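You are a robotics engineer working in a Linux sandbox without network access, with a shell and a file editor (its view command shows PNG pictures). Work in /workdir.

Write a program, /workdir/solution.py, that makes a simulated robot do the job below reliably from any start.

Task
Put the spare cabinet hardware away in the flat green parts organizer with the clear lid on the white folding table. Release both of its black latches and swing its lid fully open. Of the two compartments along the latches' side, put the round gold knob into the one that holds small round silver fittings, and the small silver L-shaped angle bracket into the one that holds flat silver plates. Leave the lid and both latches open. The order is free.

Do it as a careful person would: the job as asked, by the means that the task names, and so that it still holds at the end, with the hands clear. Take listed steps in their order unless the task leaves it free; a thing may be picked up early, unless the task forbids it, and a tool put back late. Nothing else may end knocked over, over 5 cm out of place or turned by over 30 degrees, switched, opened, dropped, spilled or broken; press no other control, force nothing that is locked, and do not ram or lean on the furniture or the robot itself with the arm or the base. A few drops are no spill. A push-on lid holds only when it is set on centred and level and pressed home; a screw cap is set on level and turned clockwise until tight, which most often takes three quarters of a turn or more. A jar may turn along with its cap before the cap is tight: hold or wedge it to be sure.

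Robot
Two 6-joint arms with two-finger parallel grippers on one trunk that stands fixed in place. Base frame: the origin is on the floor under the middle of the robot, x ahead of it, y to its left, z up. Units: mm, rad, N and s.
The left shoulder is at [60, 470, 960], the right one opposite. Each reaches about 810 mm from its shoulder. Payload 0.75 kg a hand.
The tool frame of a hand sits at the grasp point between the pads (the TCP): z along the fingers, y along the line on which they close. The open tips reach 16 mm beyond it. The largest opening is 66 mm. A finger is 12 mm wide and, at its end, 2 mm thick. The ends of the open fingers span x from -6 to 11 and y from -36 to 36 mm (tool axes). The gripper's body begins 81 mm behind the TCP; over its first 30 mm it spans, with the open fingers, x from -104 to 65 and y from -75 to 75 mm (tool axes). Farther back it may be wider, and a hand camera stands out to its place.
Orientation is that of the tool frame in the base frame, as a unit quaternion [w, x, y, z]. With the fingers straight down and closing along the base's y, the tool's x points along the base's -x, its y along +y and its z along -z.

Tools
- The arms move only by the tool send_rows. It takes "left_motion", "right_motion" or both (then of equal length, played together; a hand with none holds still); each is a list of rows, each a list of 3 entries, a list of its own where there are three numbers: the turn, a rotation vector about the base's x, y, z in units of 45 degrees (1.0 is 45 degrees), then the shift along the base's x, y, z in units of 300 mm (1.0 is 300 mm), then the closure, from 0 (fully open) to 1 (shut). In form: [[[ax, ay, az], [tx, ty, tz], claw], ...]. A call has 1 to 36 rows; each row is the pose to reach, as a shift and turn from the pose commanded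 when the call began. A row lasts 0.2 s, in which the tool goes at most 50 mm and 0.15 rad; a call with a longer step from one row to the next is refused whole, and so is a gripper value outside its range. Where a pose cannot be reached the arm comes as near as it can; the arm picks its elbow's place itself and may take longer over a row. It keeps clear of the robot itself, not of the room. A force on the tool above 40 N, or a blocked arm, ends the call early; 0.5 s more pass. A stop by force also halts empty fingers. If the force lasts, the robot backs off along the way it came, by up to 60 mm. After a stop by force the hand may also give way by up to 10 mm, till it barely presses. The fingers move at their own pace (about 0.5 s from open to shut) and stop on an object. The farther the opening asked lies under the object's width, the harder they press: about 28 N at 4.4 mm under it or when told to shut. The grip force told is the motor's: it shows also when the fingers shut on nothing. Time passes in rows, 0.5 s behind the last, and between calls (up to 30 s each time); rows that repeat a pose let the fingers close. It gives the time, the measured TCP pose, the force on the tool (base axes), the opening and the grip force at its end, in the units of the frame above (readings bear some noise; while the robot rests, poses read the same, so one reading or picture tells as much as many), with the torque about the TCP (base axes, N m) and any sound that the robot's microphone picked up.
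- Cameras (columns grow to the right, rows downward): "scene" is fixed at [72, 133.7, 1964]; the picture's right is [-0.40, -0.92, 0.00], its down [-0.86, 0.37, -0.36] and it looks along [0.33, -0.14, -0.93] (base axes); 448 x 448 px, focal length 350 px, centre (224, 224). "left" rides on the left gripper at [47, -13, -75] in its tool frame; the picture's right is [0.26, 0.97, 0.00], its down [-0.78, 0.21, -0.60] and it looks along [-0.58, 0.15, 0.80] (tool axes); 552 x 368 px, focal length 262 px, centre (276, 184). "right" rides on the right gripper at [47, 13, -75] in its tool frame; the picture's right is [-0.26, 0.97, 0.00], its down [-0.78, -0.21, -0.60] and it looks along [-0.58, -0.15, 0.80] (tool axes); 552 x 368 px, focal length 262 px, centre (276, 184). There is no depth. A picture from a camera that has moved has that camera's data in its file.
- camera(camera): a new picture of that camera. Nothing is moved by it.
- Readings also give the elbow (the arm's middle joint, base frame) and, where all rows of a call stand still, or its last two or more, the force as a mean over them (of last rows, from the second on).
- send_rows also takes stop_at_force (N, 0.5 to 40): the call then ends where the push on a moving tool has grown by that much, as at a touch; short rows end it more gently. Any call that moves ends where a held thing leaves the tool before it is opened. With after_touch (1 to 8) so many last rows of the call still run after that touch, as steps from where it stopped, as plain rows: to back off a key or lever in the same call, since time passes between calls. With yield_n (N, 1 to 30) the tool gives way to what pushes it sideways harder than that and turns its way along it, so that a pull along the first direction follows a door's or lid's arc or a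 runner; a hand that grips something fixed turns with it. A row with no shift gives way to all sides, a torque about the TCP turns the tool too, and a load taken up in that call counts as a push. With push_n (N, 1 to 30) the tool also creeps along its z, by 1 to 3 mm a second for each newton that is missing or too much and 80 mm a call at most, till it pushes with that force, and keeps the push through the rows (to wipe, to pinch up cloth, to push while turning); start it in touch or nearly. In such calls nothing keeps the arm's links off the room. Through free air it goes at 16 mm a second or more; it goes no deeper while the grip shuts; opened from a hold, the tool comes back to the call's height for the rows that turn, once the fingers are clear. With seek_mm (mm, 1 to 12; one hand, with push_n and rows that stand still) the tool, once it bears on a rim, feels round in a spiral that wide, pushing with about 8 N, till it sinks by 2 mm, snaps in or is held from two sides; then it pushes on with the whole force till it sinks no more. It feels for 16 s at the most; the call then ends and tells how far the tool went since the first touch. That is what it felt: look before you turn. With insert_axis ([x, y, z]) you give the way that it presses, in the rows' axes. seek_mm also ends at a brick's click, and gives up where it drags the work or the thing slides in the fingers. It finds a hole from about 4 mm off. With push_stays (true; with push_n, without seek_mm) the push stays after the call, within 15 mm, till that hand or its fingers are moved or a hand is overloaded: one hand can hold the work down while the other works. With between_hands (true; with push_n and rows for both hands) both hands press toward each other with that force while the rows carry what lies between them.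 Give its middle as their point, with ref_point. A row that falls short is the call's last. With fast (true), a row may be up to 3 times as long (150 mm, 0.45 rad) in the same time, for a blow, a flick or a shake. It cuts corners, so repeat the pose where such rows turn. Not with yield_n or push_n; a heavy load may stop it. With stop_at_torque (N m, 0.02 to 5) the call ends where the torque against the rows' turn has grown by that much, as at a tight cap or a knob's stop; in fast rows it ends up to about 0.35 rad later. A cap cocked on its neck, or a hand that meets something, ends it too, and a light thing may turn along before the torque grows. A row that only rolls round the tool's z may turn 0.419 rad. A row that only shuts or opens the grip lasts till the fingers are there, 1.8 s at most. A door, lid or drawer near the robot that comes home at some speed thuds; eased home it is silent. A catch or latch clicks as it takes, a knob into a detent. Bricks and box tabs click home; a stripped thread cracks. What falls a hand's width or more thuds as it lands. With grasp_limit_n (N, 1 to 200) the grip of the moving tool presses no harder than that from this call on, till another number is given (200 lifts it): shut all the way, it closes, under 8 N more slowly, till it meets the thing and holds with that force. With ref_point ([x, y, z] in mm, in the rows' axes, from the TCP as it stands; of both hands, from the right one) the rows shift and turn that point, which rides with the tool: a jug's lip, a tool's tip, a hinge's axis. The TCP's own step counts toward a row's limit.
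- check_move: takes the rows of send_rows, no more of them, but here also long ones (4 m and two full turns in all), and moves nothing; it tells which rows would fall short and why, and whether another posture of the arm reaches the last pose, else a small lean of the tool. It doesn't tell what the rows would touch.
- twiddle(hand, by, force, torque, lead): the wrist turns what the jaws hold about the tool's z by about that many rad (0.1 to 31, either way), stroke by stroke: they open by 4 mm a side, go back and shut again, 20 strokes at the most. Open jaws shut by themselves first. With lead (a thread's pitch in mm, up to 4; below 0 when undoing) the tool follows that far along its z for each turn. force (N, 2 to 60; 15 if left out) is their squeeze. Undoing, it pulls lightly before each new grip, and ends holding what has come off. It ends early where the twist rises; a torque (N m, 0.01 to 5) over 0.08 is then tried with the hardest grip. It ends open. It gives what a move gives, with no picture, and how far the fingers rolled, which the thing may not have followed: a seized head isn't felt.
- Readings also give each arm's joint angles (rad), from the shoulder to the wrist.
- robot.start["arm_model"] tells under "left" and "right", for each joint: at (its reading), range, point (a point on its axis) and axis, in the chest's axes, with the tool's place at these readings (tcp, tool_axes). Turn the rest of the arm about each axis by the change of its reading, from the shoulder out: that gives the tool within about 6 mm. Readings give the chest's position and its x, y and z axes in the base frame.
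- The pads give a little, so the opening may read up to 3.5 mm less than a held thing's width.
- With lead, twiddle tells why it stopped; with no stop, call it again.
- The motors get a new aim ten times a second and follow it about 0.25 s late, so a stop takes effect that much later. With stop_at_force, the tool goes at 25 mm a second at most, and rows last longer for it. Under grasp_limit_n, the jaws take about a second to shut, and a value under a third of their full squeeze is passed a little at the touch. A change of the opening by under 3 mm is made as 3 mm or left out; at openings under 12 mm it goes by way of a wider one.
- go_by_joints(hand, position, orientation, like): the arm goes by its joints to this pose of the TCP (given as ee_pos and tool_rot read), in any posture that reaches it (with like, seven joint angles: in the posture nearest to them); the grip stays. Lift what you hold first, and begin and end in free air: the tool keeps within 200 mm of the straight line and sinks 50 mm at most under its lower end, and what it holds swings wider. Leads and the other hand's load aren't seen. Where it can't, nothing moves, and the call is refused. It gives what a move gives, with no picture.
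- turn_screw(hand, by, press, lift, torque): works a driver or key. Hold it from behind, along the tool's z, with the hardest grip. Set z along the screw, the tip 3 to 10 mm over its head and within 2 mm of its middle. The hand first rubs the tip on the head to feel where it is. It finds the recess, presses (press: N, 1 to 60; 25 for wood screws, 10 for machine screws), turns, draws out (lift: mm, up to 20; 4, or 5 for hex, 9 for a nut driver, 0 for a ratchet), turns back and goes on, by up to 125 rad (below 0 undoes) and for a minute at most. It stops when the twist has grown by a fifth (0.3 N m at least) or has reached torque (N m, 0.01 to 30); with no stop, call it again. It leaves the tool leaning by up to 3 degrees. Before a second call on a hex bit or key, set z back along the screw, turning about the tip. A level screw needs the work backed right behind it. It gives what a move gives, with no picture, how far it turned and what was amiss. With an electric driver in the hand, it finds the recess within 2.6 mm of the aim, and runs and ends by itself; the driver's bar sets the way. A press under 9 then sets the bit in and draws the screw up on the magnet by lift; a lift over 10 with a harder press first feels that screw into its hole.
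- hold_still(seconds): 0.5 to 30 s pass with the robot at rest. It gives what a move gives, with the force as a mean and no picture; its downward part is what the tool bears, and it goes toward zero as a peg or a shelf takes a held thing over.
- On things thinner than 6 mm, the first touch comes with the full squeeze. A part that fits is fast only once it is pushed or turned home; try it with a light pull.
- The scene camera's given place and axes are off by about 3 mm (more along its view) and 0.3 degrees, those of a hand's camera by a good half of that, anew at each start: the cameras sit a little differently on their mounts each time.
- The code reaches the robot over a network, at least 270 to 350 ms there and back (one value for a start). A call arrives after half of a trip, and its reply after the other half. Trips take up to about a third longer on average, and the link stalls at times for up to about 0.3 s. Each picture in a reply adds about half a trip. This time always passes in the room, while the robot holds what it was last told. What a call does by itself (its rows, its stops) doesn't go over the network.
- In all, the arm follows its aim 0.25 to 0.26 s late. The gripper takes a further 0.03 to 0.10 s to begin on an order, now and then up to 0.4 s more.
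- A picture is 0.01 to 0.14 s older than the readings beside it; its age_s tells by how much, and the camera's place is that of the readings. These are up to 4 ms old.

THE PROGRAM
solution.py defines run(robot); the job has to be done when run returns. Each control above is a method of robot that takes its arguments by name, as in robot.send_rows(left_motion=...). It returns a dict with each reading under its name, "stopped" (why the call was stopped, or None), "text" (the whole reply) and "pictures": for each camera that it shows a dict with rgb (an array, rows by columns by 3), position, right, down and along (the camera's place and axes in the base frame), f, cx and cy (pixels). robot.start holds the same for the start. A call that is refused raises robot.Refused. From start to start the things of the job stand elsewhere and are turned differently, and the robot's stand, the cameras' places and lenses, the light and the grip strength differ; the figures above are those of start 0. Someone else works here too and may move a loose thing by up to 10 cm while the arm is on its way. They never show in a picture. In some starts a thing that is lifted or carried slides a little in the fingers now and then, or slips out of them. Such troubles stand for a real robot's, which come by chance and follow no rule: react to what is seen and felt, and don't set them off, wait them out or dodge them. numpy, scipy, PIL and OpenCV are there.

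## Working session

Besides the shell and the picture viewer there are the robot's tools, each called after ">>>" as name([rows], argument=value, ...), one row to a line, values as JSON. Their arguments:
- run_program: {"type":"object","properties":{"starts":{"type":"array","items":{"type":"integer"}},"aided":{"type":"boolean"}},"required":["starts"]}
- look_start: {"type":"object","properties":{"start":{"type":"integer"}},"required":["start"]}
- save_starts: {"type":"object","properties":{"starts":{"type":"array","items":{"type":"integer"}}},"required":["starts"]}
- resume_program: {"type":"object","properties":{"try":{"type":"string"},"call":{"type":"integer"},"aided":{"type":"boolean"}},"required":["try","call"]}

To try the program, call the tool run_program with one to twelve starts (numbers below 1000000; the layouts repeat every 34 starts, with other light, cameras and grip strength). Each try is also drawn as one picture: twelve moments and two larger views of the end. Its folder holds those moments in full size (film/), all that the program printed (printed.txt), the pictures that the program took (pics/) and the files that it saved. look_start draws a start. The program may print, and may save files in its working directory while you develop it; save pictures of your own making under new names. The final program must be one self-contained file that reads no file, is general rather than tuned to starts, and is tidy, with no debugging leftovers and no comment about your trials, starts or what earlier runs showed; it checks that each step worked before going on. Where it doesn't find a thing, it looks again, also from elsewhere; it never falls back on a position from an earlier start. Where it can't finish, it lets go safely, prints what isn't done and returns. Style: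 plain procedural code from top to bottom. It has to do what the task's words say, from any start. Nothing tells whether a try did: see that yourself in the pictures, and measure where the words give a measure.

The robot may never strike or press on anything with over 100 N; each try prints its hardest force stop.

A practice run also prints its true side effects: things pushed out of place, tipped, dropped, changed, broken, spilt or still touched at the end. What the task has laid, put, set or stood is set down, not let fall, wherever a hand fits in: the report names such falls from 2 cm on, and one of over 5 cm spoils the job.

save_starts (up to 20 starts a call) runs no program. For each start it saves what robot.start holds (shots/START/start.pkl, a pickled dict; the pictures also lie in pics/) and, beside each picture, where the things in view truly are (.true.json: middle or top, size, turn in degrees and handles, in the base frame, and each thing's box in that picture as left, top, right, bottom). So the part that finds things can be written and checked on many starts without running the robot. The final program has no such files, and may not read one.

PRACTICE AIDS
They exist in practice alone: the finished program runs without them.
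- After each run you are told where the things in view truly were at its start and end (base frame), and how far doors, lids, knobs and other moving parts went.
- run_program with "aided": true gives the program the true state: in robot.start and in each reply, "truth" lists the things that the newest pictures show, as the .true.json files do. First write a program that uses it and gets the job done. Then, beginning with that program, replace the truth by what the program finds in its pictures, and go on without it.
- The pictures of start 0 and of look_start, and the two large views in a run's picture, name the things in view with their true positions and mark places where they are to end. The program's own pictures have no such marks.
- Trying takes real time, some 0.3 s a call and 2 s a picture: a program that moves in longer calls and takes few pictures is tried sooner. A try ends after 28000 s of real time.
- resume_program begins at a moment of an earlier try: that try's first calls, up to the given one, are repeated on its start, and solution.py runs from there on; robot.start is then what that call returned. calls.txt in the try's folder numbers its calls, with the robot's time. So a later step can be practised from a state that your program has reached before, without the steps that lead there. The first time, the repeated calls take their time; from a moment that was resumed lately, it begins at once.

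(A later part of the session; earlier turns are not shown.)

```bash
cd /workdir; ls runs/099_start6120/film; grep -n "OPEN_ENOUGH\s*[=,]\|OPEN_ENOUGH =" src/*.py | head -3; cat src/7_lid.py
```

```text
00_0s.png
01_43s.png
02_75s.png
03_111s.png
04_131s.png
05_184s.png
06_231s.png
07_333s.png
08_375s.png
09_495s.png
10_497s.png
11_499s.png
src/7_lid.py:6:AJAR, OPEN_ENOUGH, FULLY_OPEN = 6, 98, 105


# ---------------------------------------------------------------- the lid

TAB_PINCH = np.array([166.0, 0, 961])
AJAR, OPEN_ENOUGH, FULLY_OPEN = 6, 98, 105


def on_lid(points, angles):
    """Where points (..., 3) of the shut lid are at each of the angles, as (..., angle, 3)."""
    return np.stack([origin + points @ axes.T for origin, axes in map(lid_frame, angles)], -2)


def lid_angle(view, angles):
    """The angle at which a picture shows the lid's tab, or None. Away from the expected one, it must show well."""
    values, shifts = [], now.axes[:, 1] * np.arange(-8, 8.1, 2)[:, None, None]
    for angle in angles:
        marks = outline(view, [(TAB, lid_boxes(angle)[1])])
        # High over the open case, the green tab can't be told from the walls behind it.
        backed = angle > 40 and np.isfinite(ray_depths(view, project(view, marks.points), grown(case_boxes(), 8))).any()
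        usable = len(marks.kind) > 25 and not backed
        values.append(support(view, marks, marks.points + shifts, 0.8).max() if usable else 0)
    k = np.argmax(values - 0.005 * np.abs(angles - now.lid))
    note('lid angle', angles[k], values[k], angles[np.argmax(values)], max(values), 'expected', now.lid)
    return angles[k] if values[k] > np.interp(abs(angles[k] - now.lid), [5, 8], [0.55, 0.79]) else None


def tip_angle(hand):
    """The angle of a lid that rests on a hand's fingertips."""
    p, R = pose(hand)
    tip = (p + R @ TIP - at(*LID_HINGE)) @ now.axes
    return np.degrees(np.arctan2(tip[2], tip[0]))


def see_lid(doubt):
    """Measure the lid's angle, from above or else with a hand's camera."""
    angles = np.arange(max(now.lid - doubt, 0), min(now.lid + doubt, FULLY_OPEN + 3), 0.5)
    angle = lid_angle(track(10), angles)
    target = on_lid(TAB_PINCH, [now.lid])[0]
    hand = min(HANDS, key=lambda hand: (not now.calibrated[hand], norm(target - SHOULDER[hand])))
    for distance in (280, 380, 200):
        if angle is None:
            goal = plan_view(hand, target, distance, unit(target - SHOULDER[hand] - 400 * Z))
            if goal is not None:
                travel(hand, goal, 0)
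                angle = lid_angle(look(hand), angles)
    return angle


def plan_lift(hand, misses=0):
    """A way to pinch the lid's tab across its width, which nearly fills the open hand, and raise it.

    The hand comes down rolled: one finger passes the tab's end wide and moves up to it, then the other one follows.
    """
    tilt, lead, sense, steps = grid(np.arange(10, 65, 6), [-1, 1], [-1, 1], [0, 1, 2])
    out, across = now.axes[:, 0], now.axes[:, 1]
    level = tool_axes(np.arctan2(sense * across[1], sense * across[0]), np.radians(sense * tilt))
    aside, back = lead[:, None] * across, -level[:, :, 2]
    rolled = turn(np.cross(back, aside), np.radians(15)) @ level
    R = np.stack([rolled] * 4 + [level] * 8, 1)
    angles = np.linspace(0, [20, 28, 36], 6).T
    tab = np.array([on_lid(TAB_PINCH, row) for row in angles])[steps]
    wide, high = np.array([[7, 7, 7, -2, -2], [60, 14, -7, -7, -9]])[:, :, None]
    finger = tab[:, :1] + (30 + wide) * aside[:, None] + high * back[:, None] + 1.5 * out
    way_in = finger - 33 * (lead * sense)[:, None, None] * R[:, :5, :, 1] - apply(R[:, :5], TIP)
    p = tab - 10 * back[:, None] - apply(level, TIP)[:, None]
    p = np.concatenate([way_in, p, p[:, -1:] + 18 * back[:, None] + 22 * unit(tab[:, -1:] - at(*LID_HINGE))], 1)
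    q = solve(hand, p, R)
    cost = 0.008 * (tilt - 24) ** 2 + strain(q).max(1) + 4 * (2 - steps) + np.abs(q[:, 0, 5] - joints(hand)[5])
    cost += 20 * np.maximum(apply(rolled, mount(hand)[1][:, 2])[:, 2] + 0.5, 0) + variety(misses, len(cost))
    k = np.flatnonzero(continuous(q))
    gap = np.minimum(room_gap(hand, q[k], 66, neighbour_boxes(45), FINGERS).min(1) - 8,
                     room_gap(hand, q[k, :6], 66, case_boxes() + lid_boxes(0), FINGERS).min(1) - 6)
    if not np.any(gap > 0):
        return None
    cost[k] += np.where(gap > 0, np.maximum(12 - gap, 0), np.inf)
    k = k[np.argmin(cost[k])]
    return plan_of(hand, cost[k], p[k], R[k])


def lift(plan):
    """Pinch the tab, raise it and let it go."""
    hand = plan.hand
    travel(hand, path_of(plan)[0], 0)
    if sight(hand, 6) is None:
        return
    follow(hand, path_of(plan)[1:2])
    sight(hand, 2)
    path, held = path_of(plan), True
    for q in path[1:6]:
        if held:
            follow(hand, q[None])
            settle(hand, q, 2.5)
            p, R = true_pose(hand, q)
            held = (p - pose(hand)[0]) @ R[:, 2] < 6
            tell(hand, 'to tab')
    spy(hand)
    if held:
        grip(hand, 0, grasp_limit_n=16)
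        held = 44 < width(hand) < 62
        tell(hand, 'pinch')
    if held:
        follow(hand, path[6:-1])
        tell(hand, 'raised')
        now.lid = tip_angle(hand) if width(hand) > 30 else AJAR
    grip(hand, 66, grasp_limit_n=200)
    if held:
        follow(hand, path[-1:])
    else:
        reach(hand, pose(hand)[0] - 50 * pose(hand)[1][:, 2])
    spy(hand)


def plan_swing(hand, last=FULLY_OPEN):
    """A way to push the partly open lid on to an angle, from inside with the shut fingertips."""
    angles = np.linspace(np.interp(now.lid, [12, 20, 80], [7, 11, 71]), last, 9)
    spare = np.interp(now.lid, [12, 20], [6, 20])
    R = attitudes(105, 15, 6)
    k, u, v, share = grid(range(len(R)), [70, 120], [-85, 0, 85], [0, 0.5, 1])
    keep = tilt_of(R)[k] > 40
    k, u, v, share = k[keep], u[keep], v[keep], share[keep]
    R = turn(-now.axes[:, 1], np.radians(share[:, None] * (angles - last))) @ R[k, None]
    into = (R[..., 2] * np.array([lid_frame(angle)[1][:, 2] for angle in angles])).sum(-1)
    keep = into.min(1) > -0.05
    R, u, v = R[keep], u[keep], v[keep]
    tips = on_lid(np.stack([u, v, 0 * u + 950], -1), angles)
    tips = np.concatenate([tips[:, :1] - 60 * R[:, :1, :, 2], tips], 1)
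    R = np.concatenate([R[:, :1], R], 1)
    p = tips - apply(R, TIP)
    q = solve(hand, p, R)
    cost = 0.2 * (120 - u) + 0.05 * np.abs(v) + strain(q).max(1) + 3 * norm(np.diff(q, axis=1)).sum(1)
    cost += 4 * norm(q[:, 0] - PARKED[hand]) + 0.1 * np.maximum(150 - (tips - 215 * R[..., 2])[..., 0].min(1), 0)
    cost[~continuous(q)] = np.inf

    def clear(i):
        gap = room_gap(hand, q[i], 0, neighbour_boxes(45) + organizer_boxes()[:-2]).min(1)
        gap = np.minimum(gap, room_gap(hand, q[i, :2], 0, lid_boxes(now.lid)).min(1)) - spare
        for step, angle in enumerate(angles):
            gap = np.minimum(gap, room_gap(hand, q[i, step + 1], 0, lid_boxes(angle), FINGERS) - 10)
        return gap > 0

    k = first_that(cost, clear, most=1200)
    return None if k is None else plan_of(hand, cost[k], p[k], R[k])


def swing(plan):
    """Push the lid over, and come back the same way."""
    hand, path = plan.hand, path_of(plan)
    travel(hand, path[0], 1)
    if follow(hand, path[1:]):
        settle(hand, path[-1], 4)
    now.lid = np.clip(tip_angle(hand), now.lid, FULLY_OPEN)
    tell(hand, 'swung %.1f' % tip_angle(hand))
    spy('scene')
    anchor(hand)
    follow(hand, path[np.nanargmin(norm(path - joints(hand)))::-1])


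def shut_if_ajar():
    """Press a lid that stands ajar shut again: only so can the organizer be slid, or the tab be pinched anew."""
    if not AJAR <= now.lid < 60:
        return
    strokes = on_lid(np.stack(grid([60, -10], [-70, 0, 70], [LID_TOP]), -1), np.linspace(now.lid + 15, 0, 6))
    plan = best_of(plan_stroke(points, neighbour_boxes(), 15) for points in strokes)
    if plan is not None:
        take_turn(plan.hand)
        travel(plan.hand, plan.path[0], 1)
        if follow(plan.hand, plan.path[1:]):
            settle(plan.hand, plan.path[-1], 3)
        tell(plan.hand, 'pressed shut')
        rise(plan.hand, 55)
        now.lid = 0
        now.lid = see_lid(FULLY_OPEN) or 0
        spy('scene')
    if not lid_is_shut():
        raise Trouble("the lid is stuck half open")


def open_lid():
    """Raise the lid by its tab and push it over, until it is seen to be fully open."""
    last, swings, misses = FULLY_OPEN - 0.5, 0, 0
    for _ in range(9):
        shut = lid_is_shut()
        plan = best_of(plan_lift(hand, misses) if shut else plan_swing(hand, last) for hand in HANDS)
        if plan is None:
            make_room()
            continue
        note('lift' if shut else 'swing', plan.hand, plan.cost)
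        take_turn(plan.hand)
        if shut:
            lift(plan)
        else:
            swing(plan)
            swings += 1
        # The hand tells a small angle better than a picture does, unless the lid has left it.
        angle = see_lid(45)
        if angle is not None and (not shut or abs(angle - now.lid) > 8):
            now.lid = min(angle, FULLY_OPEN)
        if now.lid >= max(FULLY_OPEN - 1 - 2 * swings, OPEN_ENOUGH):
            return
        if lid_is_shut():
            misses += 1
            check_latches(misses > 1)
            make_room()
        elif not shut:
            last = min(last + min(FULLY_OPEN - now.lid, 4), FULLY_OPEN + 5)
    raise Trouble("the lid doesn't open")
```

View /workdir/runs/099_start6120/film.png

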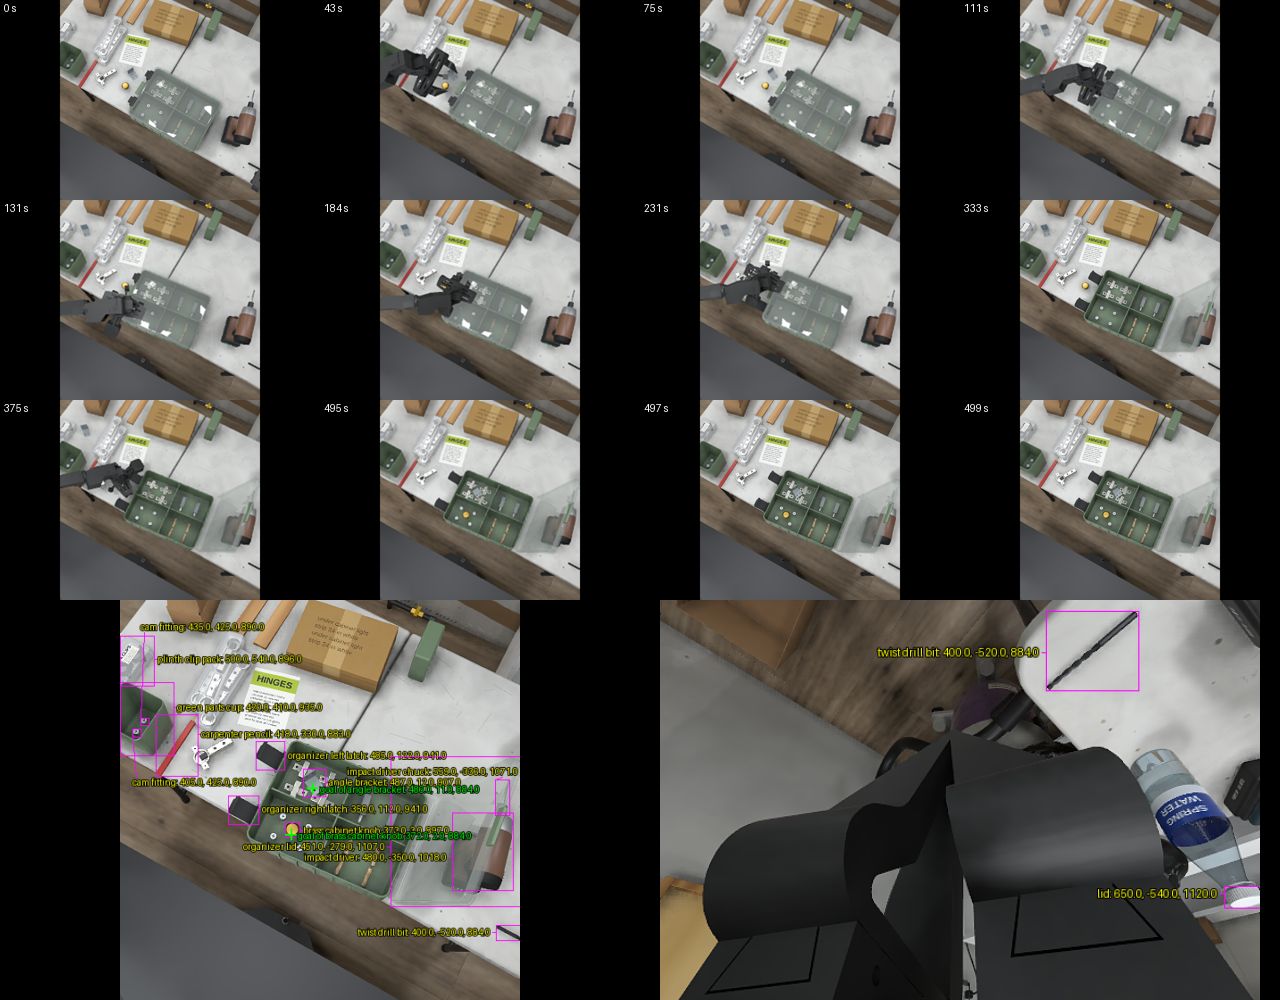

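```bash
cd /workdir; ls runs/099_start6125; grep -v "send_rows$\|camera$" runs/099_start6125/calls.txt | head -20; cat runs/099_start6125/printed.txt
```

```text
calls.txt
film
film.png
pics
printed.txt
solution.py
66 144.3 s go_by_joints
75 163.2 s go_by_joints
93 193.9 s go_by_joints
108 213.0 s go_by_joints
119 225.8 s go_by_joints
138 250.6 s go_by_joints
154 270.4 s go_by_joints
173 295.2 s go_by_joints
194 323.6 s go_by_joints
216 352.8 s go_by_joints
231 371.5 s go_by_joints
253 400.3 s go_by_joints
268 419.5 s go_by_joints
279 471.9 s go_by_joints
288 491.1 s go_by_joints
390 675.8 s go_by_joints
406 696.0 s go_by_joints
418 727.7 s go_by_joints
```

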